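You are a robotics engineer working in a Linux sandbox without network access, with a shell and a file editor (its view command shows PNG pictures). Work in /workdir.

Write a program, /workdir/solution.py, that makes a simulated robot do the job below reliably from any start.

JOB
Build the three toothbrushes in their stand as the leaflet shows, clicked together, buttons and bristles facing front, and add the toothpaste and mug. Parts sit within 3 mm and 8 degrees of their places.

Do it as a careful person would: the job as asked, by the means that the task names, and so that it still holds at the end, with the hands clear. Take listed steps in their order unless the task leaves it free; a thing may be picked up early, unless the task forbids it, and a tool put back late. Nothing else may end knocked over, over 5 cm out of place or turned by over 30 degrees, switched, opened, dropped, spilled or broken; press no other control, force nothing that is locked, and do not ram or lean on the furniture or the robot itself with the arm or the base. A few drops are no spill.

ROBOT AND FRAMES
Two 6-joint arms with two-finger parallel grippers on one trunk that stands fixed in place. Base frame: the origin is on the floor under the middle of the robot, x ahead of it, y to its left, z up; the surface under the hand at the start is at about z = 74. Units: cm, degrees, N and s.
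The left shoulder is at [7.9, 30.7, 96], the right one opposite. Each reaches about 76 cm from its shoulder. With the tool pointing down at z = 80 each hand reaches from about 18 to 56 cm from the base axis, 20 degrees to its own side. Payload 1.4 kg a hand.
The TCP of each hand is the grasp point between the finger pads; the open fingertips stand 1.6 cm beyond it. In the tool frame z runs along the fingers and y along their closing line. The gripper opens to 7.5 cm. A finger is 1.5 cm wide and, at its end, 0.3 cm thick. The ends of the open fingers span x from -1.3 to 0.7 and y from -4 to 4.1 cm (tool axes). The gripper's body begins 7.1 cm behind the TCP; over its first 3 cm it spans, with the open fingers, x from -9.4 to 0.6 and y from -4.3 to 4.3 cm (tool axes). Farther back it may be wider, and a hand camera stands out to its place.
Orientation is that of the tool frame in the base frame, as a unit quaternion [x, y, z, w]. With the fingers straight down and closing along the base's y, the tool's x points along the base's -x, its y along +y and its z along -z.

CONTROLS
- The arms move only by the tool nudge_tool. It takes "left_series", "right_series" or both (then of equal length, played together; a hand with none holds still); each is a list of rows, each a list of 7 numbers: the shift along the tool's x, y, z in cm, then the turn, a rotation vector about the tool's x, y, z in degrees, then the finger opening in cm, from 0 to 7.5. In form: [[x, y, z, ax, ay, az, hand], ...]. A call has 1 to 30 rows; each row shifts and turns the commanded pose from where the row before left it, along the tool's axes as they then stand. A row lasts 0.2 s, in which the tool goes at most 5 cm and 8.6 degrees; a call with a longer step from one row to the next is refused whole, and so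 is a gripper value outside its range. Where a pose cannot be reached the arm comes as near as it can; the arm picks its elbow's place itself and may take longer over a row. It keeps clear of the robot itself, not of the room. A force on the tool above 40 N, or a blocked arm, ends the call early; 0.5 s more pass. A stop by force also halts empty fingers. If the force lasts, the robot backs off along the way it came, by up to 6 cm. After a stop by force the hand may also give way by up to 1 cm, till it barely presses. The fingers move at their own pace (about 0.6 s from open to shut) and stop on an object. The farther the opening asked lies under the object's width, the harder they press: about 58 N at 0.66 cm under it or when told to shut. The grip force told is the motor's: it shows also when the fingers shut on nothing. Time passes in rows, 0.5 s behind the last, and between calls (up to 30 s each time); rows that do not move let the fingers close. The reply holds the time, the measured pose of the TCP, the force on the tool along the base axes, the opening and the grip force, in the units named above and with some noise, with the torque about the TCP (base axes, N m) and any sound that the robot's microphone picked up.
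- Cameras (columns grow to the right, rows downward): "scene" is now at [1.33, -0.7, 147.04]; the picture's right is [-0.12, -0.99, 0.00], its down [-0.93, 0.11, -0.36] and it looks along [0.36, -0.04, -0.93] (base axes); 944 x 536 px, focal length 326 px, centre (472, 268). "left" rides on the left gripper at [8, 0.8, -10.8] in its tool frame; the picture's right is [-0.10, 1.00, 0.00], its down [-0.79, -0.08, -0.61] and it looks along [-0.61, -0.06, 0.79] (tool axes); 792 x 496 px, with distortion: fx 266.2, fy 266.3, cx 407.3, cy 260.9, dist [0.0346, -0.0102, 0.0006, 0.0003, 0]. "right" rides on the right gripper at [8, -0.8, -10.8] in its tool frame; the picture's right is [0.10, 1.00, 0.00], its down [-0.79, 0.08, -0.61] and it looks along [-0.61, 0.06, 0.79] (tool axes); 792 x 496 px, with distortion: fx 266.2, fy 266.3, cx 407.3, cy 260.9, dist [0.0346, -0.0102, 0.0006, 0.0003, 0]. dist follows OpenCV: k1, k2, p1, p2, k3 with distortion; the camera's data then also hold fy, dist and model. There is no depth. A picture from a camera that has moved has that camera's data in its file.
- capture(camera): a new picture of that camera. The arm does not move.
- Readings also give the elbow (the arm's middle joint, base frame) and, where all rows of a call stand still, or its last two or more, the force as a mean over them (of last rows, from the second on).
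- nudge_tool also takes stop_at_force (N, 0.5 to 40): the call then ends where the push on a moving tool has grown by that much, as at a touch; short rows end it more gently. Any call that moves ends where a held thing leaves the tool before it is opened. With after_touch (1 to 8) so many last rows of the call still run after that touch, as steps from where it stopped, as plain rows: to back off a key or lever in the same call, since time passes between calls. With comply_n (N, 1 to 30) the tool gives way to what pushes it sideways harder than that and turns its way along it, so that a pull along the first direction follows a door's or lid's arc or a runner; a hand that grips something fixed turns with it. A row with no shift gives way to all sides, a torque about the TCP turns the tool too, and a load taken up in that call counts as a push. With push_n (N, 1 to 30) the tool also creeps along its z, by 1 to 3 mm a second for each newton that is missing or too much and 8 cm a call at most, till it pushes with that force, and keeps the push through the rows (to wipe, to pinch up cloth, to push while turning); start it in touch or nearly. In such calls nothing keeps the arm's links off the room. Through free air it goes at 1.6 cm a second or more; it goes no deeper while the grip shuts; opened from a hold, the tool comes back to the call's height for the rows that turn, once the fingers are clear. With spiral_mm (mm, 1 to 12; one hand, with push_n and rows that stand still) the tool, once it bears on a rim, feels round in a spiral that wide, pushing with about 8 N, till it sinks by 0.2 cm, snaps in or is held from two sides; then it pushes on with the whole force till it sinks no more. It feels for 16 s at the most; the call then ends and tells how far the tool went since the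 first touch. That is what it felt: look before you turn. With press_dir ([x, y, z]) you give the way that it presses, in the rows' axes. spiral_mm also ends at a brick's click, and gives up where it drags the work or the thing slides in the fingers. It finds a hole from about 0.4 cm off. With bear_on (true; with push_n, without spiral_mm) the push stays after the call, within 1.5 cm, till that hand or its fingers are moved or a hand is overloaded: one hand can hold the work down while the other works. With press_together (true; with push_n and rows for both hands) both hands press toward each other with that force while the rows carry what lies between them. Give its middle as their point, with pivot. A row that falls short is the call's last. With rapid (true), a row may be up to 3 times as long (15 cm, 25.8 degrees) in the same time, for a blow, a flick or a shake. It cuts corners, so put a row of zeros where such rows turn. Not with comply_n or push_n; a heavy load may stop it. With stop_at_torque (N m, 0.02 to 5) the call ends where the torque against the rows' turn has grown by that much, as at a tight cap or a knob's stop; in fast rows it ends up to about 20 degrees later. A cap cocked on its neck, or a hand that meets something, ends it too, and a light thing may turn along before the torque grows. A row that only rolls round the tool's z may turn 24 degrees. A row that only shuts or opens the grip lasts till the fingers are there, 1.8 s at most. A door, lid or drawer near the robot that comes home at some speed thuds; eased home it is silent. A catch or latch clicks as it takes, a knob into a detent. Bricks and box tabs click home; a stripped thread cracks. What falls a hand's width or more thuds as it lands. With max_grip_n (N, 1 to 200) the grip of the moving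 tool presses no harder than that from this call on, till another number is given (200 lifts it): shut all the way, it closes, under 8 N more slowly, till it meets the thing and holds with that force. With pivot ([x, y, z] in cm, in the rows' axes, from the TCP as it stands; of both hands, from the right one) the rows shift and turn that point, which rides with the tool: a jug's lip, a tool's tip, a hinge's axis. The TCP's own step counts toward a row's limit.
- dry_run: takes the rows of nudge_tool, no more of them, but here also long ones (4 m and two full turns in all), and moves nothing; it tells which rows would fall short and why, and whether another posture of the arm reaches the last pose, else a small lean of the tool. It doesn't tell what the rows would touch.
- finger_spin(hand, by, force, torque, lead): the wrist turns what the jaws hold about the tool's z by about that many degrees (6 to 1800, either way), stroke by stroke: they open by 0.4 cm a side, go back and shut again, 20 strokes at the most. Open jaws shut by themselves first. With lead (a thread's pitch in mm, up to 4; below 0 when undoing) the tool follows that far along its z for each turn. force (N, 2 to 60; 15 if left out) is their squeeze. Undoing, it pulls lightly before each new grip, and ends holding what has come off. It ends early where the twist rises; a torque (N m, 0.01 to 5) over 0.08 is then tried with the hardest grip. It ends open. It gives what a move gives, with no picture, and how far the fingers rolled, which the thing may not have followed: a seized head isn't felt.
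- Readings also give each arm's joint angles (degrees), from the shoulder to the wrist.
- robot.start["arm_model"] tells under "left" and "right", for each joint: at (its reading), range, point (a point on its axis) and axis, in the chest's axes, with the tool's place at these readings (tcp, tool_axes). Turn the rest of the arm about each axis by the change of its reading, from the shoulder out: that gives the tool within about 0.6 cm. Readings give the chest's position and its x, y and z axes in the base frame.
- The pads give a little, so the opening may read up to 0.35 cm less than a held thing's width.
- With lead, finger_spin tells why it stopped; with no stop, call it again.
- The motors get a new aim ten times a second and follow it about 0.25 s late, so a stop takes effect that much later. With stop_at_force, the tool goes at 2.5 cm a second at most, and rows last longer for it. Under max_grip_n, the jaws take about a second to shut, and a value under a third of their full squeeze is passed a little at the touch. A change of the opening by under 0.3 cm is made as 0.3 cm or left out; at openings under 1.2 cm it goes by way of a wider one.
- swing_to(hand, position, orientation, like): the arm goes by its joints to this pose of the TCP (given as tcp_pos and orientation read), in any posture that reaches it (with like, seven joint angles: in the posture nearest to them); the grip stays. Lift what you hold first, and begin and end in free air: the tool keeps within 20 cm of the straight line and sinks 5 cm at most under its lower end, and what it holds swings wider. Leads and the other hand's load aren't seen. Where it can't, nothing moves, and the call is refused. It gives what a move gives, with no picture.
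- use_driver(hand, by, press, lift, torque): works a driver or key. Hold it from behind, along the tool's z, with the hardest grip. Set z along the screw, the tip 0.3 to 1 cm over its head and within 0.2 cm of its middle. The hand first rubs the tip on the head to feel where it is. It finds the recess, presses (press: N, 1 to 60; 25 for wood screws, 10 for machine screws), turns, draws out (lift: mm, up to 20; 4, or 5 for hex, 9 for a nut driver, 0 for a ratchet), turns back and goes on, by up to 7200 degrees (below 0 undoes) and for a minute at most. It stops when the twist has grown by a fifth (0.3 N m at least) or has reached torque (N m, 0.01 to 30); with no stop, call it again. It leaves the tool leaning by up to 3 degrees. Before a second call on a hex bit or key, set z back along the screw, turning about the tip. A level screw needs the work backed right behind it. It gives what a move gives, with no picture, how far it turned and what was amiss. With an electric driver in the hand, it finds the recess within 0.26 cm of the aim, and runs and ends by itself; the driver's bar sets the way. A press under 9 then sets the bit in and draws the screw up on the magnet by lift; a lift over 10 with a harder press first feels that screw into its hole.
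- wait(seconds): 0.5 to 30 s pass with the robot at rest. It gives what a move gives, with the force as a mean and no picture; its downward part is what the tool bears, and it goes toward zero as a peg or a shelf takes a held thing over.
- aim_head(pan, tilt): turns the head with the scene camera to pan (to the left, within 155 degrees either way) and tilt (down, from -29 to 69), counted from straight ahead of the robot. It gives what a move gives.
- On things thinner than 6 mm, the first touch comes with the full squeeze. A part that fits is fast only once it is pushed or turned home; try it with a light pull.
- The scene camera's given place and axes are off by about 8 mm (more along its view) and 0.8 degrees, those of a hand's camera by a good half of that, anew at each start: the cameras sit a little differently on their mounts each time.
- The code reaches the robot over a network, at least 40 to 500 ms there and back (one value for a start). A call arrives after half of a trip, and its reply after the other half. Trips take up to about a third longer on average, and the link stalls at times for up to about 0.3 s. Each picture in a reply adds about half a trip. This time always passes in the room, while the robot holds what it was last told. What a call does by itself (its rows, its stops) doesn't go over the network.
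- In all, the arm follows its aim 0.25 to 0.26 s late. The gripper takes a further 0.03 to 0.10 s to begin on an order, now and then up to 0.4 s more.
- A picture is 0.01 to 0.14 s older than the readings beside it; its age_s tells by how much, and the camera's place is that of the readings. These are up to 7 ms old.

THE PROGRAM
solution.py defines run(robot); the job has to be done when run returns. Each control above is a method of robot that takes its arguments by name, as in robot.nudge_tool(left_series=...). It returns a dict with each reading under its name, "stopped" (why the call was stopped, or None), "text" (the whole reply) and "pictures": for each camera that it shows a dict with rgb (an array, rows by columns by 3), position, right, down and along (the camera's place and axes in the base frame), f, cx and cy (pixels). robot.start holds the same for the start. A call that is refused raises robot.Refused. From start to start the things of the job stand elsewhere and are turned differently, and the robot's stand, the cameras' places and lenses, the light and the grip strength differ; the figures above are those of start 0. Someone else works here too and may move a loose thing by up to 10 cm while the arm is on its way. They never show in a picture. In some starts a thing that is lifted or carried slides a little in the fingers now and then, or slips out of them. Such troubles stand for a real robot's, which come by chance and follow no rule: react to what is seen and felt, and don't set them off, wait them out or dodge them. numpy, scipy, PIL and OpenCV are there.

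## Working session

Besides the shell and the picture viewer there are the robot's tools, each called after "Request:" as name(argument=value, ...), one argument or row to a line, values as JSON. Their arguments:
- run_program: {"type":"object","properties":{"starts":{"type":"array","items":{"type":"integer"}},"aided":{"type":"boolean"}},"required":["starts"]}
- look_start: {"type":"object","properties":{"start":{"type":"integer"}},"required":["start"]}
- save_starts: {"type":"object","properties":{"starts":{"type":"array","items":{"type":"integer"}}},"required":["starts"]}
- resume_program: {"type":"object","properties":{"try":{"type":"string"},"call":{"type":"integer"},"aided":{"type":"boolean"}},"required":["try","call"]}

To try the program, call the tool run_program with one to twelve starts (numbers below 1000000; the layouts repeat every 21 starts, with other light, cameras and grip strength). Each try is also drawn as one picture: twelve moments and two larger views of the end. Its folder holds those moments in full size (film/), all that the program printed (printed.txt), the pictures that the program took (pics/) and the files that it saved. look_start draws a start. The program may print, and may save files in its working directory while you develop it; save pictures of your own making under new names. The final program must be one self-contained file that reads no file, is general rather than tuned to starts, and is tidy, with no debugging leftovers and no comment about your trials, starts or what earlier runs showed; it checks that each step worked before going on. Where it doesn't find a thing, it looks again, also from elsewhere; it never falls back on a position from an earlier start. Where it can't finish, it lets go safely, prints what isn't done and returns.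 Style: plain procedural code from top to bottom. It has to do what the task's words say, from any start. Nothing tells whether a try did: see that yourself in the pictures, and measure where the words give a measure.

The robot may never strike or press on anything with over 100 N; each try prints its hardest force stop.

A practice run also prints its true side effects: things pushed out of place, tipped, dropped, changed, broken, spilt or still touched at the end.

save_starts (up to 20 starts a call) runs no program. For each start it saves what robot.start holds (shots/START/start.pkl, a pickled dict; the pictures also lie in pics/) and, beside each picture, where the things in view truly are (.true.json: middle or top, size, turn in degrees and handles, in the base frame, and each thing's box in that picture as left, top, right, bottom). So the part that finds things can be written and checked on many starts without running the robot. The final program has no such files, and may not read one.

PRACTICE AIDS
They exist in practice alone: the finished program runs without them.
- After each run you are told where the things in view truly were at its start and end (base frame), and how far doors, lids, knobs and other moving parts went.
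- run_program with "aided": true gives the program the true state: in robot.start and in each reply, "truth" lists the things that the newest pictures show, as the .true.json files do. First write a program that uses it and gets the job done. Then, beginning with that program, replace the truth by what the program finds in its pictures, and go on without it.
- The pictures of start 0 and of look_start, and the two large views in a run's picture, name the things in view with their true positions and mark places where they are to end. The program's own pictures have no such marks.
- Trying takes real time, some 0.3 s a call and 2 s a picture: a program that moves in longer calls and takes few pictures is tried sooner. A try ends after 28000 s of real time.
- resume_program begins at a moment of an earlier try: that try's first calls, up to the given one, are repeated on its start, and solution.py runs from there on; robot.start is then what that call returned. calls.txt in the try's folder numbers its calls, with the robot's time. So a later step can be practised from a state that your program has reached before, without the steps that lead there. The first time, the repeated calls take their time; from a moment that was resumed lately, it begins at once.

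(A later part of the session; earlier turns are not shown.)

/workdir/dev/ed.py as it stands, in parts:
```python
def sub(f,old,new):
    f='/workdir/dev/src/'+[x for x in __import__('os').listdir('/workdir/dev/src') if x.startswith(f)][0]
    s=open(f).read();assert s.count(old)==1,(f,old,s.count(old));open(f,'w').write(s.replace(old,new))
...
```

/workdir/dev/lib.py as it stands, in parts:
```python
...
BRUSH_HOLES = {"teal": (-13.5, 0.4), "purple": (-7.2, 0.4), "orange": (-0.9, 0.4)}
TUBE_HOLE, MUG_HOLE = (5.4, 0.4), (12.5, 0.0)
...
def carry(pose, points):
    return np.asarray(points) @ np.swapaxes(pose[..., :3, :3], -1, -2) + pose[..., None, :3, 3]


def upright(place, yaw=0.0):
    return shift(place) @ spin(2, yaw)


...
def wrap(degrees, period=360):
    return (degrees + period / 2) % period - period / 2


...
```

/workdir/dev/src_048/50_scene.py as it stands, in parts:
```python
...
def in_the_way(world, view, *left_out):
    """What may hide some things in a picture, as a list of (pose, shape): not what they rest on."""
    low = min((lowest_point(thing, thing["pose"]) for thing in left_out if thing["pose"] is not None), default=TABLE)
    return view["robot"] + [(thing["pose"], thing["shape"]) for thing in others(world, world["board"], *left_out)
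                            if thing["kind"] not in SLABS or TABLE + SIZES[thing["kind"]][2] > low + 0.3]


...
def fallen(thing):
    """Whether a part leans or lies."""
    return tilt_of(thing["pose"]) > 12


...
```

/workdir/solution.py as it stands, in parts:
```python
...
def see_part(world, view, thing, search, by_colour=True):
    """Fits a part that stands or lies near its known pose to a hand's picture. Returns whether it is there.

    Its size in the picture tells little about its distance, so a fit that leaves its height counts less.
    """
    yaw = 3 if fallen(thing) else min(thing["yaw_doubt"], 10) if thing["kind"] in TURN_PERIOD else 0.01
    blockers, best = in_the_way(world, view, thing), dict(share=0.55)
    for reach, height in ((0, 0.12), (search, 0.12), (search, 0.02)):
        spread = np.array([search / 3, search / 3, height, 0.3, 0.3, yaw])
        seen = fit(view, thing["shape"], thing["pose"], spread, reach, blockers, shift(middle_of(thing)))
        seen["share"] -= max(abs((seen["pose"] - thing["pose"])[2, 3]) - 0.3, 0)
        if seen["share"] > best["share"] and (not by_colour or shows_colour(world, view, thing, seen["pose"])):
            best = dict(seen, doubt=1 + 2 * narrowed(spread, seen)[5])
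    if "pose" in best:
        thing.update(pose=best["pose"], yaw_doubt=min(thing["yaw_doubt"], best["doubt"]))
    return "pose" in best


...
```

```bash
cd /workdir/dev; cat > e.py <<'E'
from ed import *
sub('75','''    blockers, best = in_the_way(world, view, thing), dict(share=0.55)
    for reach, height in''','''    blockers, best, leeway = in_the_way(world, view, thing), dict(share=0.55), 0.3 if fallen(thing) else 0.6
    for reach, height in''')
sub('75','[2, 3]) - 0.3, 0)\n        if seen["share"] > best["share"] and (not by_colour','[2, 3]) - leeway, 0)\n        if seen["share"] > best["share"] and (not by_colour')
E
python3 e.py; cp -r src src_050; python3 build.py final; python3 chk.py; awk 'length>120' ../solution.py | wc -l; wc -l ../solution.py; grep -n "open(\|truth\|pickle\|print(" ../solution.py; grep -n -A16 "^def see_part" ../solution.py; cat src/50_scene.py
```

```text
unused ['run']
undefined top swing
0
2148 ../solution.py
2128:            print(f"A step with the {name_of(thing)} broke off: {trouble}")
2148:    print("Not in place: " + ", ".join(left) if left else "All parts are in place.")
1583:def see_part(world, view, thing, search, by_colour=True):
1584-    """Fits a part that stands or lies near its known pose to a hand's picture. Returns whether it is there.
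1585-
1586-    Its size in the picture tells little about its distance, so a fit that leaves its height counts less.
1587-    """
1588-    yaw = 3 if fallen(thing) else min(thing["yaw_doubt"], 10) if thing["kind"] in TURN_PERIOD else 0.01
1589-    blockers, best, leeway = in_the_way(world, view, thing), dict(share=0.55), 0.3 if fallen(thing) else 0.6
1590-    for reach, height in ((0, 0.12), (search, 0.12), (search, 0.02)):
1591-        spread = np.array([search / 3, search / 3, height, 0.3, 0.3, yaw])
1592-        seen = fit(view, thing["shape"], thing["pose"], spread, reach, blockers, shift(middle_of(thing)))
1593-        seen["share"] -= max(abs((seen["pose"] - thing["pose"])[2, 3]) - leeway, 0)
1594-        if seen["share"] > best["share"] and (not by_colour or shows_colour(world, view, thing, seen["pose"])):
1595-            best = dict(seen, doubt=1 + 2 * narrowed(spread, seen)[5])
1596-    if "pose" in best:
1597-        thing.update(pose=best["pose"], yaw_doubt=min(thing["yaw_doubt"], best["doubt"]))
1598-    return "pose" in best
1599-
# ---------------------------------------------------------------- finding things

def new_thing(kind, colour):
    """A thing's state. A rough pose is good enough to keep clear of the part, but not to grip it."""
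    shape = stand_shape() if kind == "stand" else part_shape(kind, colour)
    return dict(zip(HANDLING, PARTS.get(kind, ())), kind=kind, colour=colour, shape=shape, pose=None, rough=False,
                yaw_doubt=0.7 if kind in PEG_ROWS else 180, pegged=kind in PEG_ROWS, placed=False, clicked=False,
                reachable=kind not in ("tube", "mug"), last_seen=np.array([45, 0, TABLE]), tries=0, stalls=0,
                misses=[])


def others(world, *left_out):
    """The things whose place is known, but for some."""
    return [thing for thing in world["things"]
            if thing["pose"] is not None and not any(thing is other for other in left_out)]


def in_the_way(world, view, *left_out):
    """What may hide some things in a picture, as a list of (pose, shape): not what they rest on."""
    low = min((lowest_point(thing, thing["pose"]) for thing in left_out if thing["pose"] is not None), default=TABLE)
    return view["robot"] + [(thing["pose"], thing["shape"]) for thing in others(world, world["board"], *left_out)
                            if thing["kind"] not in SLABS or TABLE + SIZES[thing["kind"]][2] > low + 0.3]


def box_gap(local, x, y, height, radius):
    beside = np.hypot(np.maximum(abs(local[..., 0]) - x, 0), np.maximum(abs(local[..., 1]) - y, 0)) - radius
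    beyond = abs(local[..., 2] - height / 2) - height / 2
    return np.hypot(np.maximum(beside, 0), np.maximum(beyond, 0)) + np.minimum(np.maximum(beside, beyond), 0)


def gap_to(thing, points):
    """How far points are from a thing; below 0 inside it."""
    local = (points - thing["pose"][:3, 3]) @ thing["pose"][:3, :3]
    gaps = box_gap(local, *SIZES[thing["kind"]])
    if thing["kind"] == "board":
        local[..., 0] = abs(abs(local[..., 0]) - PEG_PITCH / 2) - PEG_PITCH / 2
        for kind, row in PEG_ROWS.items():
            gaps = np.minimum(gaps, box_gap(local - [0, row, 0], *PEG_SIZES[kind]))
    return gaps


def middle_of(thing, pose=None):
    return carry(thing["pose"] if pose is None else pose, [[0, 0, SIZES[thing["kind"]][2] / 2]])[0]


def lowest_point(thing, pose):
    return min(carry(pose, piece["points"])[:, 2].min() for piece in thing["shape"])


def fallen(thing):
    """Whether a part leans or lies."""
    return tilt_of(thing["pose"]) > 12


def lies(thing):
    return tilt_of(thing["pose"]) > 45


def base_of(world, thing):
    """The part that a part goes into or onto, or None."""
    return next((other for other in world["parts"]
                 if other["kind"] == GOES_ON.get(thing["kind"]) and other["hole"] == thing["hole"]), None)


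def seat_of(world, thing):
    """The pose in which a part is to end."""
    place = {"mug": MUG_HOLE, "tube": TUBE_HOLE}.get(thing["kind"]) or BRUSH_HOLES[thing["hole"]]
    return world["stand"]["pose"] @ shift([*place, thing["home"]])


def at_seat(world, thing):
    """Whether a part stands in or on its seat, whichever way it is turned."""
    offset = (thing["pose"] - seat_of(world, thing))[:3, 3]
    return not fallen(thing) and norm(offset[:2]) < 0.9 and abs(offset[2]) < 1


def floors_at(world, thing, place):
    """The heights over the table on which a part may rest at a place."""
    floors = [0] + [SIZES[kind][2] for kind in SLABS
                    if world[kind]["pose"] is not None and gap_to(world[kind], [*place[:2], TABLE + 0.4]) < 1]
    return floors + [thing["home"]] * int(norm(place[:2] - seat_of(world, thing)[:2, 3]) < 2)


def match_patches(view, patches, height, yaws, known):
    """The pose on the table at which a pattern of (colour, x range, y range, weight) fits best."""
    grid = table_grid((10, 105), (-80, 80), 0.5, height)
    rgb = sample(view["rgb"], project(view, grid))
    for thing in known:
        rgb[gap_to(thing, grid) < 1.5] = view["wood"]
    charts = {colour: likeness(rgb, colour, view["wood"]).astype(np.float32) for colour, *_ in patches}
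    best = (-1, None)
    for yaw in yaws:
        x, y, _ = np.moveaxis(carry(spin(2, -yaw), table_grid((-28, 28.1), (-28, 28.1), 0.5)), -1, 0)
        kernels = dict.fromkeys(charts, 0)
        for colour, xs, ys, weight in patches:
            inside = (x > xs[0]) & (x < xs[1]) & (y > ys[0]) & (y < ys[1])
            kernels[colour] = kernels[colour] + weight * inside / inside.sum()
        score = sum(cv2.filter2D(charts[colour], -1, kernels[colour], borderType=cv2.BORDER_CONSTANT)
                    for colour in charts)
        if score.max() > best[0]:
            best = (score.max(), upright([*grid.reshape(-1, 3)[score.argmax(), :2], TABLE], yaw))
    return best


def find_slab(view, thing, known=()):
    """Finds the stand, the peg board or the cell block by its colour and the wood around it."""
    x, y, height, _ = SIZES[thing["kind"]]
    patches = [(thing["colour"], (-x, x), (-y, y), 0.6), ("wood", (-x, x), (y + 1, y + 3), 0.1),
               ("wood", (-x, x), (-y - 3, -y - 1), 0.1), ("wood", (x + 1, x + 3), (-y, y), 0.1),
               ("wood", (-x - 3, -x - 1), (-y, y), 0.1)]
    score, pose = match_patches(view, patches, TABLE + height, range(0, 180, 4), known)
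    fits = [fit(view, thing["shape"], pose @ spin(2, turn), [1.5, 1.5, 0.02, 0.02, 0.02, 3], 1.5) for turn in (0, 180)]
    return best_fit(fits)["pose"] if score > 0.55 else None


def find_leaflet(view, known):
    patches = [("white", (-20, 20), (0, 9), 0.5), ("wood", (-20, 20), (-2.5, 0), 0.3),
               ("wood", (-25, -22), (-1, 3), 0.1), ("wood", (22, 25), (-1, 3), 0.1)]
    score, pose = match_patches(view, patches, TABLE, range(-130, -49, 2), known)
    return pose @ spin(0, -LEAFLET_LEAN) if score > 0.6 else None


def find_table(view):
    """The corners (x, y) of the table's top."""
    grid = table_grid((10, 115), (-100, 100), 0.5)
    pixels = project(view, grid)
    wood = (likeness(sample(view["rgb"], pixels), "wood", view["wood"]) > 0.5) & in_picture(view, pixels)
    wood = cv2.morphologyEx(wood.astype(np.uint8), cv2.MORPH_OPEN, np.ones((7, 7)))
    labels = cv2.connectedComponents(wood)[1]
    middle = labels[(abs(grid[..., 1]) < 45) & (labels > 0)]
    return np.percentile(grid[labels == np.bincount(middle).argmax()][:, :2], [0.5, 99.5], axis=0)


def on_table(world, places, margin):
    """Whether places lie that far inside the table's edge and not behind the leaflet."""
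    places = np.asarray(places)
    inside = ((places[..., :2] > world["table"][0] + margin) & (places[..., :2] < world["table"][1] - margin)).all(-1)
    if world["leaflet"]["pose"] is not None:
        foot = world["leaflet"]["pose"] @ spin(0, LEAFLET_LEAN)
        local = (places - foot[:3, 3]) @ foot[:3, :3]
        inside &= (abs(local[..., 0]) > 21 + margin + 0.25 * local[..., 1]) | (local[..., 1] < -margin)
    return inside


def colour_along(view, pose, heights, colour):
    """How well a colour is seen along a pose's axis."""
    pixels = project(view, carry(pose, np.outer(np.linspace(*heights, 8), [0, 0, 1])))
    return likeness(sample(view["rgb"], pixels[None]), colour, view["wood"]).mean()


def pegs_of(board, kind):
    return board @ shift([[x, PEG_ROWS[kind], BOARD_TOP] for x in (-PEG_PITCH, 0, PEG_PITCH)])


def find_pegged(world, view):
    """Finds which way round the board lies, and which motor unit and which brush head stands on which peg."""
    parts = [thing for thing in world["parts"] if thing["pegged"]]
    options = []
    for board in world["board"]["pose"] @ spin(2, [0, 180]):
        poses, total = [], 0
        for thing in parts:
            pegs, heights = pegs_of(board, thing["kind"]), (5, 8) if thing["kind"] == "motor" else (0.5, 3)
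            scores = [colour_along(view, peg, heights, thing["colour"]) for peg in pegs]
            poses.append(pegs[np.argmax(scores)] if max(scores) > 0.15 else None)
            total += max(scores)
        options.append((total, board, poses))
    _, world["board"]["pose"], poses = max(options, key=lambda option: option[0])
    for thing, pose in zip(parts, poses):
        thing["pose"] = pose


def underside(pose):
    """The direction in a fallen part's own frame, as a turn about its axis, that points down."""
    return np.degrees(np.arctan2(-pose[2, 1], -pose[2, 0]))


def lying(thing, place, heading, side=-90):
    """The pose of a thing that lies on a side (its front), its middle over a place and its top toward heading."""
    _, _, length, radius = SIZES[thing["kind"]]
    middle = place + np.array([0, 0, radius])
    return upright(middle, heading) @ spin(1, 90) @ spin(2, -side) @ shift([0, 0, -length / 2])


def patches_of(world, view, thing):
    """The middles of the patches of a thing's colour that no known thing accounts for."""
    mask = (likeness(view["rgb"], thing["colour"], view["wood"]) > 0.4).astype(np.uint8)
    for other in others(world, thing):
        for piece in other["shape"]:
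            corners = carry(other["pose"], piece["points"])
            if piece["colour"] == thing["colour"] and (carry(inv(view["pose"]), corners)[:, 2] > 1).all():
                hull = cv2.convexHull(project(view, corners).round().astype(np.int32))
                cv2.fillConvexPoly(mask, hull, 0)
                cv2.polylines(mask, [hull], True, 0, 5)
    _, _, stats, middles = cv2.connectedComponentsWithStats(mask)
    order = [number for number in np.argsort(-stats[:, 4]) if number and stats[number, 4] >= 8]
    return [middles[number] for number in order if on_table(world, point_at(view, middles[number], TABLE + 5), -2)][:6]


def guess_poses(world, view, thing):
    """The poses, upright or on its side, that a part may have where a picture shows its colour; the best first."""
    blockers, guesses = in_the_way(world, view, thing), []
    _, _, length, radius = SIZES[thing["kind"]]
    middle = np.mean([piece["middle"][2] for piece in thing["shape"] if piece["colour"] == thing["colour"]])
    yaws = np.arange(0, TURN_PERIOD.get(thing["kind"], 1), 30)
    for pixel in patches_of(world, view, thing):
        for floor in {0, thing["home"], *(SIZES[kind][2] for kind in SLABS)}:
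            foot, side = (point_at(view, pixel, TABLE + floor + height) - [0, 0, height] for height in (middle, radius))
            poses = list(upright(foot, yaws)) * (floor in floors_at(world, thing, foot))
            if floor in floors_at(world, thing, side):
                poses += list(lying(thing, side, np.arange(0, 360, 20)) @ shift([0, 0, length / 2 - middle]))
            reach = int(1.5 * view["focal"][0] / norm(side - view["pose"][:3, 3])) + 1
            for pose in poses:
                line = outline(view, thing["shape"], pose, blockers, 1.5)
                if len(line["points"]) >= 8 and on_table(world, middle_of(thing, pose), -1.5):
                    score = sweep(view, line, reach, 1 + reach // 8, 1 + reach / 12)[1]
                    guesses.append((score * min(1, len(line["points"]) / 25) ** 0.5 + 0.08 * (tilt_of(pose) < 1), pose))
    return [pose for score, pose in sorted(guesses, key=lambda guess: -guess[0]) if score > 0.3]


def find_loose(world, view, thing):
    """Looks for a part all over a picture. Returns its pose or None."""
    for pose in guess_poses(world, view, thing)[:1]:
        return fit(view, thing["shape"], pose, [1.5, 1.5, 0.02, 0.02, 0.02, 10], 1.5, in_the_way(world, view, thing),
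                   shift(middle_of(thing, pose)))["pose"]
    return None


def arm_shape(arm):
    """A generous hull of an arm, as a blocker of the head's view."""
    elbow, knuckle, wrist, _ = base_error(arm, arm["model"]) @ links(arm["hand"], arm["joints"] + arm["model"][:6])
    cube, tool = box(*[(-5, 5)] * 3), tool_at(arm)
    spots = [ARM_BASE[arm["hand"]], elbow[:3, 3], knuckle[:3, 3], wrist[:3, 3], carry(tool, [[-4.4, 0, -10]])[0]]
    hulls = [np.r_[start + cube, end + cube] for start, end in zip(spots, spots[1:])]
    hulls.append(carry(tool, np.r_[box((-2, 2), (-5, 5), (2.5,)), box((-10, 12), (-6, 6), (-14, -7))]))
    return np.eye(4), [solid(points, None, False) for points in hulls]


def scene_view(world):
    picture = world["robot"].capture(camera="scene")["pictures"]["scene"]
    view = make_view(picture, world["scene_error"] @ camera_pose(picture))
    return dict(view, wood=wood_colour(view), robot=[arm_shape(arm) for arm in world["arms"]])


def first_survey(world, view):
    """Finds the table and everything on it. Returns whether the stand is there."""
    stand = world["stand"]
    stand["pose"] = find_slab(view, stand)
    if stand["pose"] is None:
        return False
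    seen = fit(view, stand["shape"], stand["pose"], [1, 1, 1, 0.5, 0.5, 1], 0.5)["pose"]
    stand["pose"] = upright([*seen[:2, 3], TABLE], yaw_of(seen))
    world["scene_error"] = stand["pose"] @ inv(seen)
    view["pose"] = world["scene_error"] @ view["pose"]
    world["table"] = find_table(view)
    world["leaflet"]["pose"] = find_leaflet(view, [stand])
    for name in ("board", "block"):
        world[name]["pose"] = find_slab(view, world[name], [stand])
    if world["board"]["pose"] is not None:
        find_pegged(world, view)
    for thing in world["parts"][::-1]:
        if thing["pose"] is None:
            thing.update(pose=find_loose(world, view, thing), pegged=False, yaw_doubt=180)
            thing["rough"] = thing["pose"] is None or fallen(thing) or thing["pose"][2, 3] > TABLE + 0.4
    return True


def new_world(robot):
    parts = [new_thing(kind, "green" if kind == "battery" else colour) | dict(hole=colour)
             for kind in ("sleeve", "battery", "motor", "head") for colour in BRUSH_HOLES]
    parts += [new_thing("mug", "yellow"), new_thing("tube", "blue")]
    fixed = dict(stand=new_thing("stand", "white"), board=new_thing("board", "grey"),
                 block=new_thing("block", "grey"), leaflet=new_thing("leaflet", "white"))
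    return dict(fixed, robot=robot, arms=[new_arm(robot, hand) for hand in SIDE], parts=parts,
                things=[*fixed.values(), *parts], scene_error=np.eye(4))
```

Request:
run_program(
  starts=[166,167,168,169,170,171,172,173,174,175,176,177],
  aided=false,
)

```text
start 166: the program ran to its end; ended at 944 s after 384 calls; force stops 0; side effects: none; picture: runs/050_start166/film.png
truly, at the start (base frame, cm): toothbrush stand middle [45.0, -4.4, 75.4], turned -86.0 degrees; battery sleeve middle [62.4, 32.9, 76.4], turned -27.0 degrees; toothbrush battery middle [26.0, 19.3, 76.5], turned 133.0 degrees; battery sleeve middle [58.4, 21.2, 76.4], turned 178.0 degrees; toothbrush battery middle [28.8, -5.1, 76.5], turned 72.0 degrees; battery sleeve middle [53.8, 0.3, 76.4], turned 140.0 degrees; toothbrush battery middle [23.2, 7.0, 76.5], turned 157.0 degrees; toothpaste tube middle [35.0, 25.9, 80.3], turned 83.0 degrees; tooth mug middle [48.4, 29.2, 78.2], turned -157.0 degrees; motor unit middle [53.3, -33.1, 80.0], turned -59.0 degrees; brush head middle [50.5, -42.3, 78.5], turned -59.0 degrees; motor unit middle [56.6, -38.6, 80.0], turned -59.0 degrees; brush head middle [43.8, -31.2, 78.5], turned -59.0 degrees; motor unit middle [50.0, -27.5, 80.0], turned -59.0 degrees; brush head middle [47.1, -36.8, 78.5], turned -59.0 degrees; cell block middle [31.0, 12.0, 74.9], turned -90.0 degrees
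truly, at the end (base frame, cm): toothbrush stand middle [45.0, -4.4, 75.4], turned -86.0 degrees; battery sleeve middle [44.4, 9.0, 77.2], turned -41.0 degrees; battery sleeve middle [44.9, 2.8, 77.2], turned 139.0 degrees; battery sleeve middle [45.4, -3.5, 77.2], turned 139.0 degrees; toothpaste tube middle [45.9, -9.8, 81.1], turned 94.0 degrees; tooth mug middle [46.0, -16.9, 79.0], turned -161.0 degrees; motor unit middle [44.4, 9.0, 84.0], turned -86.0 degrees; brush head middle [44.2, 9.0, 91.1], turned -87.0 degrees; motor unit middle [44.9, 2.8, 84.0], turned -88.0 degrees; brush head middle [44.7, 2.8, 91.1], turned -83.0 degrees; motor unit middle [45.4, -3.5, 84.0], turned -88.0 degrees; brush head middle [45.2, -3.5, 91.1], turned -85.0 degrees
All parts are in place.

start 167: the program ran to its end; ended at 964 s after 393 calls; force stops 0; side effects: none; picture: runs/050_start167/film.png
truly, at the start (base frame, cm): toothbrush stand middle [49.9, -6.4, 75.4], turned -94.0 degrees; battery sleeve middle [66.0, 10.4, 76.4], turned 70.0 degrees; toothbrush battery middle [30.0, 0.4, 76.5], turned -66.0 degrees; battery sleeve middle [75.7, 28.2, 76.4], turned -4.0 degrees; toothbrush battery middle [40.1, -13.7, 76.5], turned -87.0 degrees; battery sleeve middle [46.5, 36.6, 76.4], turned 22.0 degrees; toothbrush battery middle [31.2, -21.5, 76.5], turned 33.0 degrees; toothpaste tube middle [62.9, 4.6, 80.3], turned 2.0 degrees; tooth mug middle [52.3, 19.1, 78.2], turned -167.0 degrees; motor unit middle [53.1, -38.3, 80.0], turned -113.0 degrees; brush head middle [44.0, -41.4, 78.5], turned -113.0 degrees; motor unit middle [50.6, -44.3, 80.0], turned -113.0 degrees; brush head middle [49.1, -29.5, 78.5], turned -113.0 degrees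; motor unit middle [55.7, -32.3, 80.0], turned -113.0 degrees; brush head middle [46.5, -35.5, 78.5], turned -113.0 degrees; peg board middle [49.9, -36.9, 75.3], turned -113.0 degrees
truly, at the end (base frame, cm): toothbrush stand middle [49.9, -6.4, 75.4], turned -94.0 degrees; battery sleeve middle [51.2, 7.1, 77.2], turned 101.0 degrees; toothbrush battery middle [51.2, 7.0, 77.7], turned -36.0 degrees; battery sleeve middle [50.7, 0.7, 77.2], turned -48.0 degrees; toothbrush battery middle [50.7, 0.8, 77.7], turned -76.0 degrees; battery sleeve middle [50.3, -5.5, 77.2], turned -19.0 degrees; toothbrush battery middle [50.3, -5.5, 77.7], turned 81.0 degrees; toothpaste tube middle [49.9, -11.9, 81.1], turned 85.0 degrees; tooth mug middle [49.0, -18.9, 79.0], turned -171.0 degrees; motor unit middle [51.2, 7.1, 84.0], turned -94.0 degrees; brush head middle [51.0, 7.1, 91.1], turned -94.0 degrees; motor unit middle [50.7, 0.7, 84.0], turned -94.0 degrees; brush head middle [50.5, 0.7, 91.1], turned -94.0 degrees; motor unit middle [50.3, -5.5, 84.0], turned -95.0 degrees; brush head middle [50.1, -5.5, 91.1], turned -94.0 degrees; peg board middle [49.6, -36.9, 75.3], turned -113.0 degrees
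All parts are in place.

start 168: the program ran to its end; ended at 1199 s after 447 calls; force stops 0; side effects: none; picture: runs/050_start168/film.png
truly, at the start (base frame, cm): toothbrush stand middle [44.7, -14.9, 75.4], turned -151.0 degrees; battery sleeve middle [54.1, 36.6, 76.4], turned 113.0 degrees; toothbrush battery middle [58.0, 9.4, 76.5], turned 178.0 degrees; battery sleeve middle [47.0, 29.5, 76.4], turned 59.0 degrees; toothbrush battery middle [61.4, 14.2, 76.5], turned -67.0 degrees; battery sleeve middle [46.4, 5.1, 76.4], turned -149.0 degrees; toothbrush battery middle [43.2, 10.4, 76.5], turned 29.0 degrees; toothpaste tube middle [45.3, 41.0, 80.3], turned 30.0 degrees; tooth mug middle [54.7, 3.1, 78.2], turned -157.0 degrees; motor unit middle [49.9, -43.6, 80.0], turned -101.0 degrees; brush head middle [41.6, -48.7, 78.5], turned -101.0 degrees; motor unit middle [48.7, -50.0, 80.0], turned -101.0 degrees; brush head middle [44.1, -35.9, 78.5], turned -101.0 degrees; motor unit middle [51.1, -37.2, 80.0], turned -101.0 degrees; brush head middle [42.9, -42.3, 78.5], turned -101.0 degrees; peg board middle [46.5, -43.0, 75.3], turned -101.0 degrees
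truly, at the end (base frame, cm): toothbrush stand middle [44.7, -14.9, 75.4], turned -151.0 degrees; battery sleeve middle [56.8, -8.8, 77.2], turned 43.0 degrees; battery sleeve middle [51.3, -11.8, 77.2], turned 12.0 degrees; battery sleeve middle [45.7, -14.8, 77.2], turned -166.0 degrees; toothpaste tube middle [40.1, -18.0, 81.1], turned 29.0 degrees; tooth mug middle [33.8, -21.0, 79.0], turned -126.0 degrees; motor unit middle [56.8, -8.8, 84.0], turned -150.0 degrees; brush head middle [56.7, -8.6, 91.1], turned -152.0 degrees; motor unit middle [51.3, -11.8, 84.0], turned -152.0 degrees; brush head middle [51.2, -11.7, 91.1], turned -149.0 degrees; motor unit middle [45.7, -14.8, 84.0], turned -151.0 degrees; brush head middle [45.6, -14.7, 91.1], turned -150.0 degrees; peg board middle [46.2, -42.8, 75.3], turned -100.0 degrees
All parts are in place.

start 169: the program ran to its end; ended at 1259 s after 456 calls; force stops 0; side effects: none; picture: runs/050_start169/film.png
truly, at the start (base frame, cm): toothbrush stand middle [47.0, 0.7, 75.4], turned -103.0 degrees; battery sleeve middle [36.1, 22.1, 76.4], turned -6.0 degrees; toothbrush battery middle [34.2, 1.4, 76.5], turned -105.0 degrees; battery sleeve middle [33.5, 38.8, 76.4], turned 37.0 degrees; toothbrush battery middle [51.6, 26.9, 76.5], turned -78.0 degrees; battery sleeve middle [49.7, 52.5, 76.4], turned -126.0 degrees; toothbrush battery middle [54.0, 21.3, 76.5], turned 13.0 degrees; toothpaste tube middle [57.8, 28.4, 80.3], turned -147.0 degrees; tooth mug middle [56.6, 36.2, 78.2], turned 174.0 degrees; motor unit middle [44.5, -30.3, 80.0], turned -87.0 degrees; brush head middle [37.7, -37.2, 78.5], turned -87.0 degrees; motor unit middle [44.9, -36.8, 80.0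], turned -87.0 degrees; brush head middle [37.0, -24.2, 78.5], turned -87.0 degrees; motor unit middle [44.2, -23.8, 80.0], turned -87.0 degrees; brush head middle [37.4, -30.7, 78.5], turned -87.0 degrees; peg board middle [41.1, -30.5, 75.3], turned -87.0 degrees
truly, at the end (base frame, cm): toothbrush stand middle [47.0, 0.7, 75.4], turned -103.0 degrees; battery sleeve middle [50.4, 13.8, 77.2], turned 1.0 degrees; battery sleeve middle [49.1, 7.7, 77.2], turned 2.0 degrees; battery sleeve middle [47.6, 1.6, 77.2], turned -179.0 degrees; toothpaste tube middle [46.1, -4.7, 81.1], turned -103.0 degrees; tooth mug middle [44.0, -11.5, 79.0], turned 161.0 degrees; motor unit middle [50.4, 13.8, 84.0], turned -105.0 degrees; brush head middle [50.3, 13.9, 91.1], turned -104.0 degrees; motor unit middle [49.1, 7.7, 84.0], turned -107.0 degrees; brush head middle [48.9, 7.8, 91.1], turned -105.0 degrees; motor unit middle [47.6, 1.6, 84.0], turned -105.0 degrees; brush head middle [47.4, 1.6, 91.1], turned -104.0 degrees; peg board middle [40.7, -30.5, 75.3], turned -87.0 degrees
All parts are in place.

start 170: the program ran to its end; ended at 1031 s after 428 calls; force stops 0; side effects: none; picture: runs/050_start170/film.png
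truly, at the start (base frame, cm): toothbrush stand middle [66.7, -3.9, 75.4], turned -102.0 degrees; battery sleeve middle [41.2, -0.6, 76.4], turned 58.0 degrees; toothbrush battery middle [54.6, -1.7, 76.5], turned 159.0 degrees; battery sleeve middle [50.0, 28.1, 76.4], turned -124.0 degrees; toothbrush battery middle [47.8, 22.1, 76.5], turned 39.0 degrees; battery sleeve middle [46.6, 4.8, 76.4], turned 142.0 degrees; toothbrush battery middle [53.3, 7.2, 76.5], turned -148.0 degrees; toothpaste tube middle [38.7, 35.7, 80.3], turned -140.0 degrees; tooth mug middle [59.6, 20.5, 78.2], turned -93.0 degrees; motor unit middle [49.7, -21.8, 80.0], turned -108.0 degrees; brush head middle [40.9, -25.8, 78.5], turned -108.0 degrees; motor unit middle [47.7, -28.0, 80.0], turned -108.0 degrees; brush head middle [44.9, -13.4, 78.5], turned -108.0 degrees; motor unit middle [51.8, -15.7, 80.0], turned -108.0 degrees; brush head middle [42.9, -19.6, 78.5], turned -108.0 degrees; cell block middle [41.0, 12.0, 74.9], turned -90.0 degrees
truly, at the end (base frame, cm): toothbrush stand middle [66.7, -3.9, 75.4], turned -102.0 degrees; battery sleeve middle [70.0, 9.3, 77.2], turned 93.0 degrees; battery sleeve middle [68.7, 3.0, 77.2], turned -175.0 degrees; battery sleeve middle [67.3, -3.1, 77.2], turned 124.0 degrees; toothpaste tube middle [65.9, -9.3, 81.1], turned 78.0 degrees; tooth mug middle [64.1, -16.1, 79.0], turned -104.0 degrees; motor unit middle [70.0, 9.3, 84.0], turned -103.0 degrees; brush head middle [69.8, 9.3, 91.1], turned -102.0 degrees; motor unit middle [68.7, 3.0, 84.0], turned -104.0 degrees; brush head middle [68.5, 3.1, 91.1], turned -103.0 degrees; motor unit middle [67.3, -3.1, 84.0], turned -104.0 degrees; brush head middle [67.1, -3.1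, 91.1], turned -102.0 degrees
All parts are in place.

start 171: the program ran to its end; ended at 946 s after 383 calls; force stops 0; side effects: none; picture: runs/050_start171/film.png
truly, at the start (base frame, cm): toothbrush stand middle [46.8, -2.4, 75.4], turned -83.0 degrees; battery sleeve middle [61.3, 13.0, 76.4], turned 161.0 degrees; toothbrush battery middle [25.5, 11.6, 76.5], turned -44.0 degrees; battery sleeve middle [49.6, 40.8, 76.4], turned 60.0 degrees; toothbrush battery middle [31.3, 24.9, 76.5], turned 168.0 degrees; battery sleeve middle [56.8, 28.7, 76.4], turned 133.0 degrees; toothbrush battery middle [55.8, 6.1, 76.5], turned 105.0 degrees; toothpaste tube middle [35.7, 43.3, 80.3], turned -147.0 degrees; tooth mug middle [47.3, 25.1, 78.2], turned 7.0 degrees; motor unit middle [47.0, -36.3, 80.0], turned -92.0 degrees; brush head middle [39.6, -42.5, 78.5], turned -92.0 degrees; motor unit middle [46.8, -42.8, 80.0], turned -92.0 degrees; brush head middle [40.1, -29.5, 78.5], turned -92.0 degrees; motor unit middle [47.3, -29.8, 80.0], turned -92.0 degrees; brush head middle [39.8, -36.0, 78.5], turned -92.0 degrees; cell block middle [31.0, 12.0, 74.9], turned -90.0 degrees
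truly, at the end (base frame, cm): toothbrush stand middle [46.8, -2.4, 75.4], turned -83.0 degrees; battery sleeve middle [45.6, 11.0, 77.2], turned 173.0 degrees; battery sleeve middle [46.3, 4.7, 77.2], turned 21.0 degrees; battery sleeve middle [47.1, -1.5, 77.2], turned 113.0 degrees; toothpaste tube middle [47.8, -7.8, 81.1], turned 96.0 degrees; tooth mug middle [48.2, -14.9, 79.0], turned 7.0 degrees; motor unit middle [45.6, 11.0, 84.0], turned -85.0 degrees; brush head middle [45.4, 11.0, 91.1], turned -84.0 degrees; motor unit middle [46.3, 4.7, 84.0], turned -85.0 degrees; brush head middle [46.1, 4.7, 91.1], turned -83.0 degrees; motor unit middle [47.1, -1.5, 84.0], turned -84.0 degrees; brush head middle [46.9, -1.5, 91.1], turned -85.0 degrees; peg board middle [43.4, -36.1, 75.3], turned -92.0 degrees
All parts are in place.

start 172: the program ran to its end; ended at 1171 s after 457 calls; force stops 0; side effects: none; picture: runs/050_start172/film.png
truly, at the start (base frame, cm): toothbrush stand middle [47.1, -2.4, 75.4], turned 90.0 degrees; battery sleeve middle [24.1, 2.5, 76.4], turned 127.0 degrees; toothbrush battery middle [49.6, 46.2, 76.5], turned 149.0 degrees; battery sleeve middle [55.0, -1.4, 76.4], turned -4.0 degrees; toothbrush battery middle [32.1, -17.0, 76.5], turned 63.0 degrees; battery sleeve middle [30.9, 26.3, 76.4], turned -86.0 degrees; toothbrush battery middle [37.2, 10.9, 76.5], turned 168.0 degrees; toothpaste tube middle [55.9, 33.8, 80.3], turned 47.0 degrees; tooth mug middle [49.6, 22.4, 78.2], turned 54.0 degrees; motor unit middle [55.9, -33.2, 80.0], turned -87.0 degrees; brush head middle [49.1, -40.1, 78.5], turned -87.0 degrees; motor unit middle [56.3, -39.7, 80.0], turned -87.0 degrees;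 brush head middle [48.3, -27.1, 78.5], turned -87.0 degrees; motor unit middle [55.5, -26.7, 80.0], turned -87.0 degrees; brush head middle [48.7, -33.6, 78.5], turned -87.0 degrees; cell block middle [31.0, 12.0, 74.9], turned -90.0 degrees
truly, at the end (base frame, cm): toothbrush stand middle [47.1, -2.4, 75.4], turned 90.0 degrees; battery sleeve middle [46.8, -15.9, 77.2], turned 48.0 degrees; battery sleeve middle [46.8, -9.6, 77.2], turned -15.0 degrees; battery sleeve middle [46.7, -3.3, 77.2], turned 164.0 degrees; toothpaste tube middle [46.6, 3.0, 81.1], turned -90.0 degrees; tooth mug middle [47.1, 10.0, 79.0], turned -20.0 degrees; motor unit middle [46.8, -15.9, 84.0], turned 91.0 degrees; brush head middle [47.0, -15.9, 91.1], turned 89.0 degrees; motor unit middle [46.8, -9.6, 84.0], turned 91.0 degrees; brush head middle [47.0, -9.6, 91.1], turned 90.0 degrees; motor unit middle [46.7, -3.3, 84.0], turned 90.0 degrees; brush head middle [46.9, -3.3, 91.1], turned 91.0 degrees
All parts are in place.

start 173: the program ran to its end; ended at 1231 s after 509 calls; force stops 0; side effects: none; picture: runs/050_start173/film.png
truly, at the start (base frame, cm): toothbrush stand middle [49.5, 0.7, 75.4], turned -88.0 degrees; battery sleeve middle [60.0, -1.1, 76.4], turned -179.0 degrees; toothbrush battery middle [30.5, -10.9, 76.5], turned 177.0 degrees; battery sleeve middle [36.1, 27.2, 76.4], turned 102.0 degrees; toothbrush battery middle [41.9, 8.4, 76.5], turned 19.0 degrees; battery sleeve middle [41.5, 12.9, 76.4], turned 28.0 degrees; toothbrush battery middle [52.8, 36.1, 76.5], turned 44.0 degrees; toothpaste tube middle [70.9, 22.1, 80.3], turned -45.0 degrees; tooth mug middle [43.7, 27.0, 78.2], turned 41.0 degrees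; motor unit middle [56.3, -38.4, 80.0], turned -103.0 degrees; brush head middle [47.8, -43.1, 78.5], turned -103.0 degrees; motor unit middle [54.8, -44.7, 80.0], turned -103.0 degrees; brush head middle [50.7, -30.4, 78.5], turned -103.0 degrees; motor unit middle [57.8, -32.1, 80.0], turned -103.0 degrees; brush head middle [49.3, -36.8, 78.5], turned -103.0 degrees; cell block middle [36.0, 12.0, 74.9], turned -90.0 degrees
truly, at the end (base frame, cm): toothbrush stand middle [49.5, 0.7, 75.4], turned -88.0 degrees; battery sleeve middle [49.5, 14.2, 77.2], turned -161.0 degrees; battery sleeve middle [49.6, 7.8, 77.2], turned 47.0 degrees; battery sleeve middle [49.9, 1.6, 77.2], turned 72.0 degrees; toothpaste tube middle [50.2, -4.8, 81.1], turned -89.0 degrees; tooth mug middle [49.9, -11.9, 79.0], turned 22.0 degrees; motor unit middle [49.5, 14.2, 84.0], turned -89.0 degrees; brush head middle [49.3, 14.2, 91.2], turned -88.0 degrees; motor unit middle [49.6, 7.8, 84.0], turned -89.0 degrees; brush head middle [49.4, 7.8, 91.1], turned -89.0 degrees; motor unit middle [49.9, 1.6, 84.0], turned -90.0 degrees; brush head middle [49.7, 1.6, 91.1], turned -89.0 degrees
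All parts are in place.

start 174: the program ran to its end; ended at 1338 s after 478 calls; force stops 0; side effects: none; picture: runs/050_start174/film.png
truly, at the start (base frame, cm): toothbrush stand middle [62.1, -9.8, 75.4], turned 61.0 degrees; battery sleeve middle [55.7, 11.0, 76.4], turned -35.0 degrees; toothbrush battery middle [47.0, 9.7, 76.5], turned -86.0 degrees; battery sleeve middle [57.5, 18.3, 76.4], turned 62.0 degrees; toothbrush battery middle [37.3, 21.1, 76.5], turned 78.0 degrees; battery sleeve middle [49.2, 25.9, 76.4], turned -33.0 degrees; toothbrush battery middle [45.3, -5.9, 76.5], turned 178.0 degrees; toothpaste tube middle [61.3, 33.9, 80.3], turned -32.0 degrees; tooth mug middle [65.8, 15.8, 78.2], turned -50.0 degrees; motor unit middle [50.7, -38.9, 80.0], turned -56.0 degrees; brush head middle [48.4, -48.4, 78.5], turned -56.0 degrees; motor unit middle [54.4, -44.3, 80.0], turned -56.0 degrees; brush head middle [41.1, -37.6, 78.5], turned -56.0 degrees; motor unit middle [47.1, -33.6, 80.0], turned -56.0 degrees; brush head middle [44.8, -43.0, 78.5], turned -56.0 degrees; peg board middle [47.8, -40.9, 75.3], turned -56.0 degrees
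truly, at the end (base frame, cm): toothbrush stand middle [62.1, -9.8, 75.4], turned 61.0 degrees; battery sleeve middle [55.2, -21.4, 77.2], turned -44.0 degrees; battery sleeve middle [58.2, -15.9, 77.2], turned 15.0 degrees; battery sleeve middle [61.3, -10.4, 77.2], turned -13.0 degrees; toothpaste tube middle [64.3, -5.0, 81.1], turned -117.0 degrees; tooth mug middle [68.2, 1.0, 79.0], turned -79.0 degrees; motor unit middle [55.2, -21.4, 84.0], turned 62.0 degrees; brush head middle [55.4, -21.5, 91.1], turned 61.0 degrees; motor unit middle [58.2, -15.9, 84.0], turned 56.0 degrees; brush head middle [58.4, -16.0, 91.1], turned 61.0 degrees; motor unit middle [61.3, -10.4, 84.0], turned 60.0 degrees; brush head middle [61.5, -10.5, 91.1], turned 61.0 degrees; peg board middle [47.4, -40.7, 75.3], turned -57.0 degrees
All parts are in place.

start 175: the program ran to its end; ended at 1068 s after 413 calls; force stops 0; side effects: none; picture: runs/050_start175/film.png
truly, at the start (base frame, cm): toothbrush stand middle [41.8, -4.5, 75.4], turned -169.0 degrees; battery sleeve middle [52.2, 29.3, 76.4], turned 141.0 degrees; toothbrush battery middle [44.2, 16.9, 76.5], turned -174.0 degrees; battery sleeve middle [61.9, 40.7, 76.4], turned 46.0 degrees; toothbrush battery middle [26.5, 34.2, 76.5], turned 42.0 degrees; battery sleeve middle [46.9, 7.1, 76.4], turned -151.0 degrees; toothbrush battery middle [31.1, 5.5, 76.5], turned -48.0 degrees; toothpaste tube middle [44.8, 48.1, 80.3], turned -6.0 degrees; tooth mug middle [41.4, 23.3, 78.2], turned -11.0 degrees; motor unit middle [36.8, -29.9, 80.0], turned -94.0 degrees; brush head middle [29.1, -35.9, 78.5], turned -94.0 degrees; motor unit middle [36.3, -36.4, 80.0], turned -94.0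 degrees; brush head middle [30.1, -22.9, 78.5], turned -94.0 degrees; motor unit middle [37.3, -23.4, 80.0], turned -94.0 degrees; brush head middle [29.6, -29.4, 78.5], turned -94.0 degrees; peg board middle [33.3, -29.7, 75.3], turned -94.0 degrees
truly, at the end (base frame, cm): toothbrush stand middle [41.8, -4.5, 75.4], turned -169.0 degrees; battery sleeve middle [55.1, -2.3, 77.2], turned 116.0 degrees; battery sleeve middle [49.0, -3.4, 77.2], turned -5.0 degrees; battery sleeve middle [42.9, -4.6, 77.2], turned -159.0 degrees; toothpaste tube middle [36.6, -6.0, 81.1], turned 10.0 degrees; tooth mug middle [29.6, -6.9, 79.0], turned 8.0 degrees; motor unit middle [55.1, -2.3, 84.0], turned -170.0 degrees; brush head middle [55.1, -2.1, 91.1], turned -167.0 degrees; motor unit middle [49.0, -3.4, 84.0], turned -170.0 degrees; brush head middle [48.9, -3.2, 91.1], turned -170.0 degrees; motor unit middle [42.9, -4.6, 84.0], turned -173.0 degrees; brush head middle [42.8, -4.4, 91.1], turned -168.0 degrees; peg board middle [33.2, -29.7, 75.3], turned -94.0 degrees; cell block middle [26.0, 17.0, 74.9], turned -90.0 degrees
All parts are in place.

start 176: the program ran to its end; ended at 1232 s after 475 calls; force stops 0; side effects: none; picture: runs/050_start176/film.png
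truly, at the start (base frame, cm): toothbrush stand middle [50.8, 10.4, 75.4], turned -88.0 degrees; battery sleeve middle [61.4, 19.3, 76.4], turned 151.0 degrees; toothbrush battery middle [51.4, 49.3, 76.5], turned -96.0 degrees; battery sleeve middle [38.8, 8.6, 76.4], turned 1.0 degrees; toothbrush battery middle [68.4, 37.8, 76.5], turned 136.0 degrees; battery sleeve middle [37.1, 43.6, 76.4], turned -119.0 degrees; toothbrush battery middle [61.3, 2.2, 76.5], turned -12.0 degrees; toothpaste tube middle [52.5, 33.2, 80.3], turned -63.0 degrees; tooth mug middle [60.9, 33.7, 78.2], turned -136.0 degrees; motor unit middle [55.0, -18.4, 80.0], turned -53.0 degrees; brush head middle [53.1, -27.9, 78.5], turned -53.0 degrees; motor unit middle [58.8, -23.6, 80.0], turned -53.0 degrees; brush head middle [45.3, -17.5, 78.5], turned -53.0 degrees; motor unit middle [51.1, -13.2, 80.0], turned -53.0 degrees; brush head middle [49.2, -22.7, 78.5], turned -53.0 degrees; cell block middle [41.0, 22.0, 74.9], turned -90.0 degrees
truly, at the end (base frame, cm): toothbrush stand middle [50.8, 10.4, 75.4], turned -88.0 degrees; battery sleeve middle [50.7, 23.9, 77.2], turned 149.0 degrees; battery sleeve middle [50.9, 17.5, 77.2], turned 18.0 degrees; battery sleeve middle [51.1, 11.2, 77.2], turned -163.0 degrees; toothpaste tube middle [51.5, 5.0, 81.1], turned 94.0 degrees; tooth mug middle [51.3, -2.2, 79.0], turned -114.0 degrees; motor unit middle [50.7, 23.9, 84.0], turned -87.0 degrees; brush head middle [50.5, 23.8, 91.1], turned -88.0 degrees; motor unit middle [50.9, 17.5, 84.0], turned -89.0 degrees; brush head middle [50.7, 17.5, 91.1], turned -87.0 degrees; motor unit middle [51.1, 11.2, 84.0], turned -87.0 degrees; brush head middle [50.9, 11.3, 91.1],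 turned -88.0 degrees
All parts are in place.

start 177: the program ran to its end; ended at 1225 s after 437 calls; force stops 0; side effects: none; picture: runs/050_start177/film.png
truly, at the start (base frame, cm): toothbrush stand middle [45.1, 0.9, 75.4], turned -130.0 degrees; battery sleeve middle [56.2, 31.2, 76.4], turned -5.0 degrees; toothbrush battery middle [34.0, 32.9, 76.5], turned -90.0 degrees; battery sleeve middle [42.3, 21.9, 76.4], turned -18.0 degrees; toothbrush battery middle [29.3, 28.1, 76.5], turned -125.0 degrees; battery sleeve middle [39.8, 27.7, 76.4], turned 148.0 degrees; toothbrush battery middle [27.0, -9.4, 76.5], turned 161.0 degrees; toothpaste tube middle [39.8, 37.6, 80.3], turned -112.0 degrees; tooth mug middle [49.8, 31.1, 78.2], turned -160.0 degrees; motor unit middle [33.4, -31.6, 80.0], turned -99.0 degrees; brush head middle [25.3, -36.9, 78.5], turned -99.0 degrees; motor unit middle [32.4, -38.0, 80.0], turned -99.0 degrees; brush head middle [27.3, -24.1, 78.5], turned -99.0 degrees; motor unit middle [34.4, -25.2, 80.0], turned -99.0 degrees; brush head middle [26.3, -30.5, 78.5], turned -99.0 degrees; peg board middle [29.9, -31.1, 75.3], turned -99.0 degrees
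truly, at the end (base frame, cm): toothbrush stand middle [45.1, 0.9, 75.4], turned -130.0 degrees; battery sleeve middle [54.0, 10.9, 77.2], turned 4.0 degrees; battery sleeve middle [50.1, 6.2, 77.2], turned -25.0 degrees; battery sleeve middle [46.0, 1.3, 77.2], turned 95.0 degrees; toothpaste tube middle [42.0, -3.5, 81.1], turned -130.0 degrees; tooth mug middle [37.1, -8.7, 79.0], turned 102.0 degrees; motor unit middle [54.0, 10.9, 84.0], turned -132.0 degrees; brush head middle [53.9, 11.1, 91.1], turned -129.0 degrees; motor unit middle [50.1, 6.2, 84.0], turned -132.0 degrees; brush head middle [49.9, 6.3, 91.1], turned -129.0 degrees; motor unit middle [46.0, 1.3, 84.0], turned -129.0 degrees; brush head middle [45.8, 1.5, 91.1], turned -129.0 degrees; peg board middle [29.8, -30.7, 75.3], turned -99.0 degrees
All parts are in place.
```

```bash
cd /workdir/runs; ls 050_start173 050_start173/film; cat 050_start173/printed.txt | head; head -5 050_start173/calls.txt; for d in 050_*; do echo $d swing_to: $(grep -c swing_to $d/calls.txt) lines-with-extra: $(awk 'NF>4' $d/calls.txt | wc -l); done; cd /workdir/dev; cmp lib.py ../solution.py && echo same; cat ps.py
cat > t101.py <<'E'
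from lib import *
# stand x,y,yaw | sleeves | tube x,y,yaw | mug | motor yaws | head x,y,yaw
D={166:((45.0,-4.4,-86),[(44.4,9.0),(44.9,2.8),(45.4,-3.5)],(45.9,-9.8,94),(46.0,-16.9),[-86,-88,-88],[-87,-83,-85]),
167:((49.9,-6.4,-94),[(51.2,7.1),(50.7,.7),(50.3,-5.5)],(49.9,-11.9,85),(49.0,-18.9),[-94,-94,-95],[-94,-94,-94]),
168:((44.7,-14.9,-151),[(56.8,-8.8),(51.3,-11.8),(45.7,-14.8)],(40.1,-18.0,29),(33.8,-21.0),[-150,-152,-151],[-152,-149,-150]),
169:((47.0,.7,-103),[(50.4,13.8),(49.1,7.7),(47.6,1.6)],(46.1,-4.7,-103),(44.0,-11.5),[-105,-107,-105],[-104,-105,-104]),
170:((66.7,-3.9,-102),[(70.0,9.3),(68.7,3.0),(67.3,-3.1)],(65.9,-9.3,78),(64.1,-16.1),[-103,-104,-104],[-102,-103,-102]),
171:((46.8,-2.4,-83),[(45.6,11.0),(46.3,4.7),(47.1,-1.5)],(47.8,-7.8,96),(48.2,-14.9),[-85,-85,-84],[-84,-83,-85]),
172:((47.1,-2.4,90),[(46.8,-15.9),(46.8,-9.6),(46.7,-3.3)],(46.6,3.0,-90),(47.1,10.0),[91,91,90],[89,90,91]),
173:((49.5,.7,-88),[(49.5,14.2),(49.6,7.8),(49.9,1.6)],(50.2,-4.8,-89),(49.9,-11.9),[-89,-89,-90],[-88,-89,-89]),
174:((62.1,-9.8,61),[(55.2,-21.4),(58.2,-15.9),(61.3,-10.4)],(64.3,-5.0,-117),(68.2,1.0),[62,56,60],[61,61,61]),
175:((41.8,-4.5,-169),[(55.1,-2.3),(49.0,-3.4),(42.9,-4.6)],(36.6,-6.0,10),(29.6,-6.9),[-170,-170,-173],[-167,-170,-168]),
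176:((50.8,10.4,-88),[(50.7,23.9),(50.9,17.5),(51.1,11.2)],(51.5,5.0,94),(51.3,-2.2),[-87,-89,-87],[-88,-87,-88]),
177:((45.1,.9,-130),[(54.0,10.9),(50.1,6.2),(46.0,1.3)],(42.0,-3.5,-130),(37.1,-8.7),[-132,-132,-129],[-129,-129,-129])}
for s,(S,sl,t,m,my,hy) in D.items():
    P=upright([S[0],S[1],74],S[2]);H=carry(P,[[*h,0] for h in [*BRUSH_HOLES.values(),TUBE_HOLE,MUG_HOLE]])[:,:2]
    print(s,'worst mm',round(10*norm(H-np.array([*sl,t[:2],m]),axis=1).max(),1),'worst deg',max(abs(wrap(np.array(my+hy)-S[2])).max(),abs(wrap(t[2]-S[2],180))))
E
python3 t101.py
```

```text
050_start173:
calls.txt
film
film.png
pics
printed.txt
solution.py

050_start173/film:
00_0s.png
01_89s.png
02_221s.png
03_365s.png
04_500s.png
05_644s.png
06_794s.png
07_946s.png
08_1015s.png
09_1071s.png
10_1189s.png
11_1231s.png
All parts are in place.
1 4.0 s nudge_tool
2 7.4 s nudge_tool
3 8.5 s aim_head
4 8.7 s capture
5 18.6 s nudge_tool
050_start166 swing_to: 0 lines-with-extra: 0
050_start167 swing_to: 2 lines-with-extra: 0
050_start168 swing_to: 3 lines-with-extra: 0
050_start169 swing_to: 1 lines-with-extra: 0
050_start170 swing_to: 6 lines-with-extra: 0
050_start171 swing_to: 0 lines-with-extra: 0
050_start172 swing_to: 0 lines-with-extra: 0
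050_start173 swing_to: 2 lines-with-extra: 0
050_start174 swing_to: 2 lines-with-extra: 0
050_start175 swing_to: 1 lines-with-extra: 0
050_start176 swing_to: 1 lines-with-extra: 0
050_start177 swing_to: 0 lines-with-extra: 0
same
# ps.py RUN from to [cols] [scene] : contact sheet of a try's pictures by call number
import sys,glob,os,cv2,numpy as np,json
d=glob.glob(f'/workdir/runs/*{sys.argv[1]}*')[-1];a,b=int(sys.argv[2]),int(sys.argv[3]);cols=int(sys.argv[4]) if len(sys.argv)>4 else 6
caps=[int(l.split()[0]) for l in open(d+'/calls.txt') if 'capture' in l]
fs=sorted((f for f in glob.glob(d+'/pics/*.png') if '/000_' not in f),key=lambda f:int(os.path.basename(f).split('_')[0]))
assert len(fs)==len(caps),(len(fs),len(caps))
T=[];W=1560//cols
for n,f in zip(caps,fs):
    if a<=n<=b and ('scene' not in f or len(sys.argv)>5):
        im=cv2.imread(f);im=im[100:400,250:700] if 'scene' in f else im[0:330,160:655]
        im=cv2.resize(im,(W,W*2//3),interpolation=cv2.INTER_AREA);cv2.putText(im,f"{n} {os.path.basename(f).split('_')[1][0]}",(3,14),0,.5,(0,255,255),1);T.append(im)
T+=[T[0]*0]*(-len(T)%cols);cv2.imwrite('/workdir/dev/a.png',np.vstack([np.hstack(T[i:i+cols]) for i in range(0,len(T),cols)]));print(len(T))
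166 worst mm 1.3 worst deg 3.0
167 worst mm 1.2 worst deg 1.0
168 worst mm 1.5 worst deg 2.0
169 worst mm 1.9 worst deg 4.0
170 worst mm 1.3 worst deg 2.0
171 worst mm 1.5 worst deg 2.0
172 worst mm 1.0 worst deg 1.0
173 worst mm 1.6 worst deg 2.0
174 worst mm 1.4 worst deg 5.0
175 worst mm 1.9 worst deg 4.0
176 worst mm 1.3 worst deg 2.0
177 worst mm 1.2 worst deg 2.0
```

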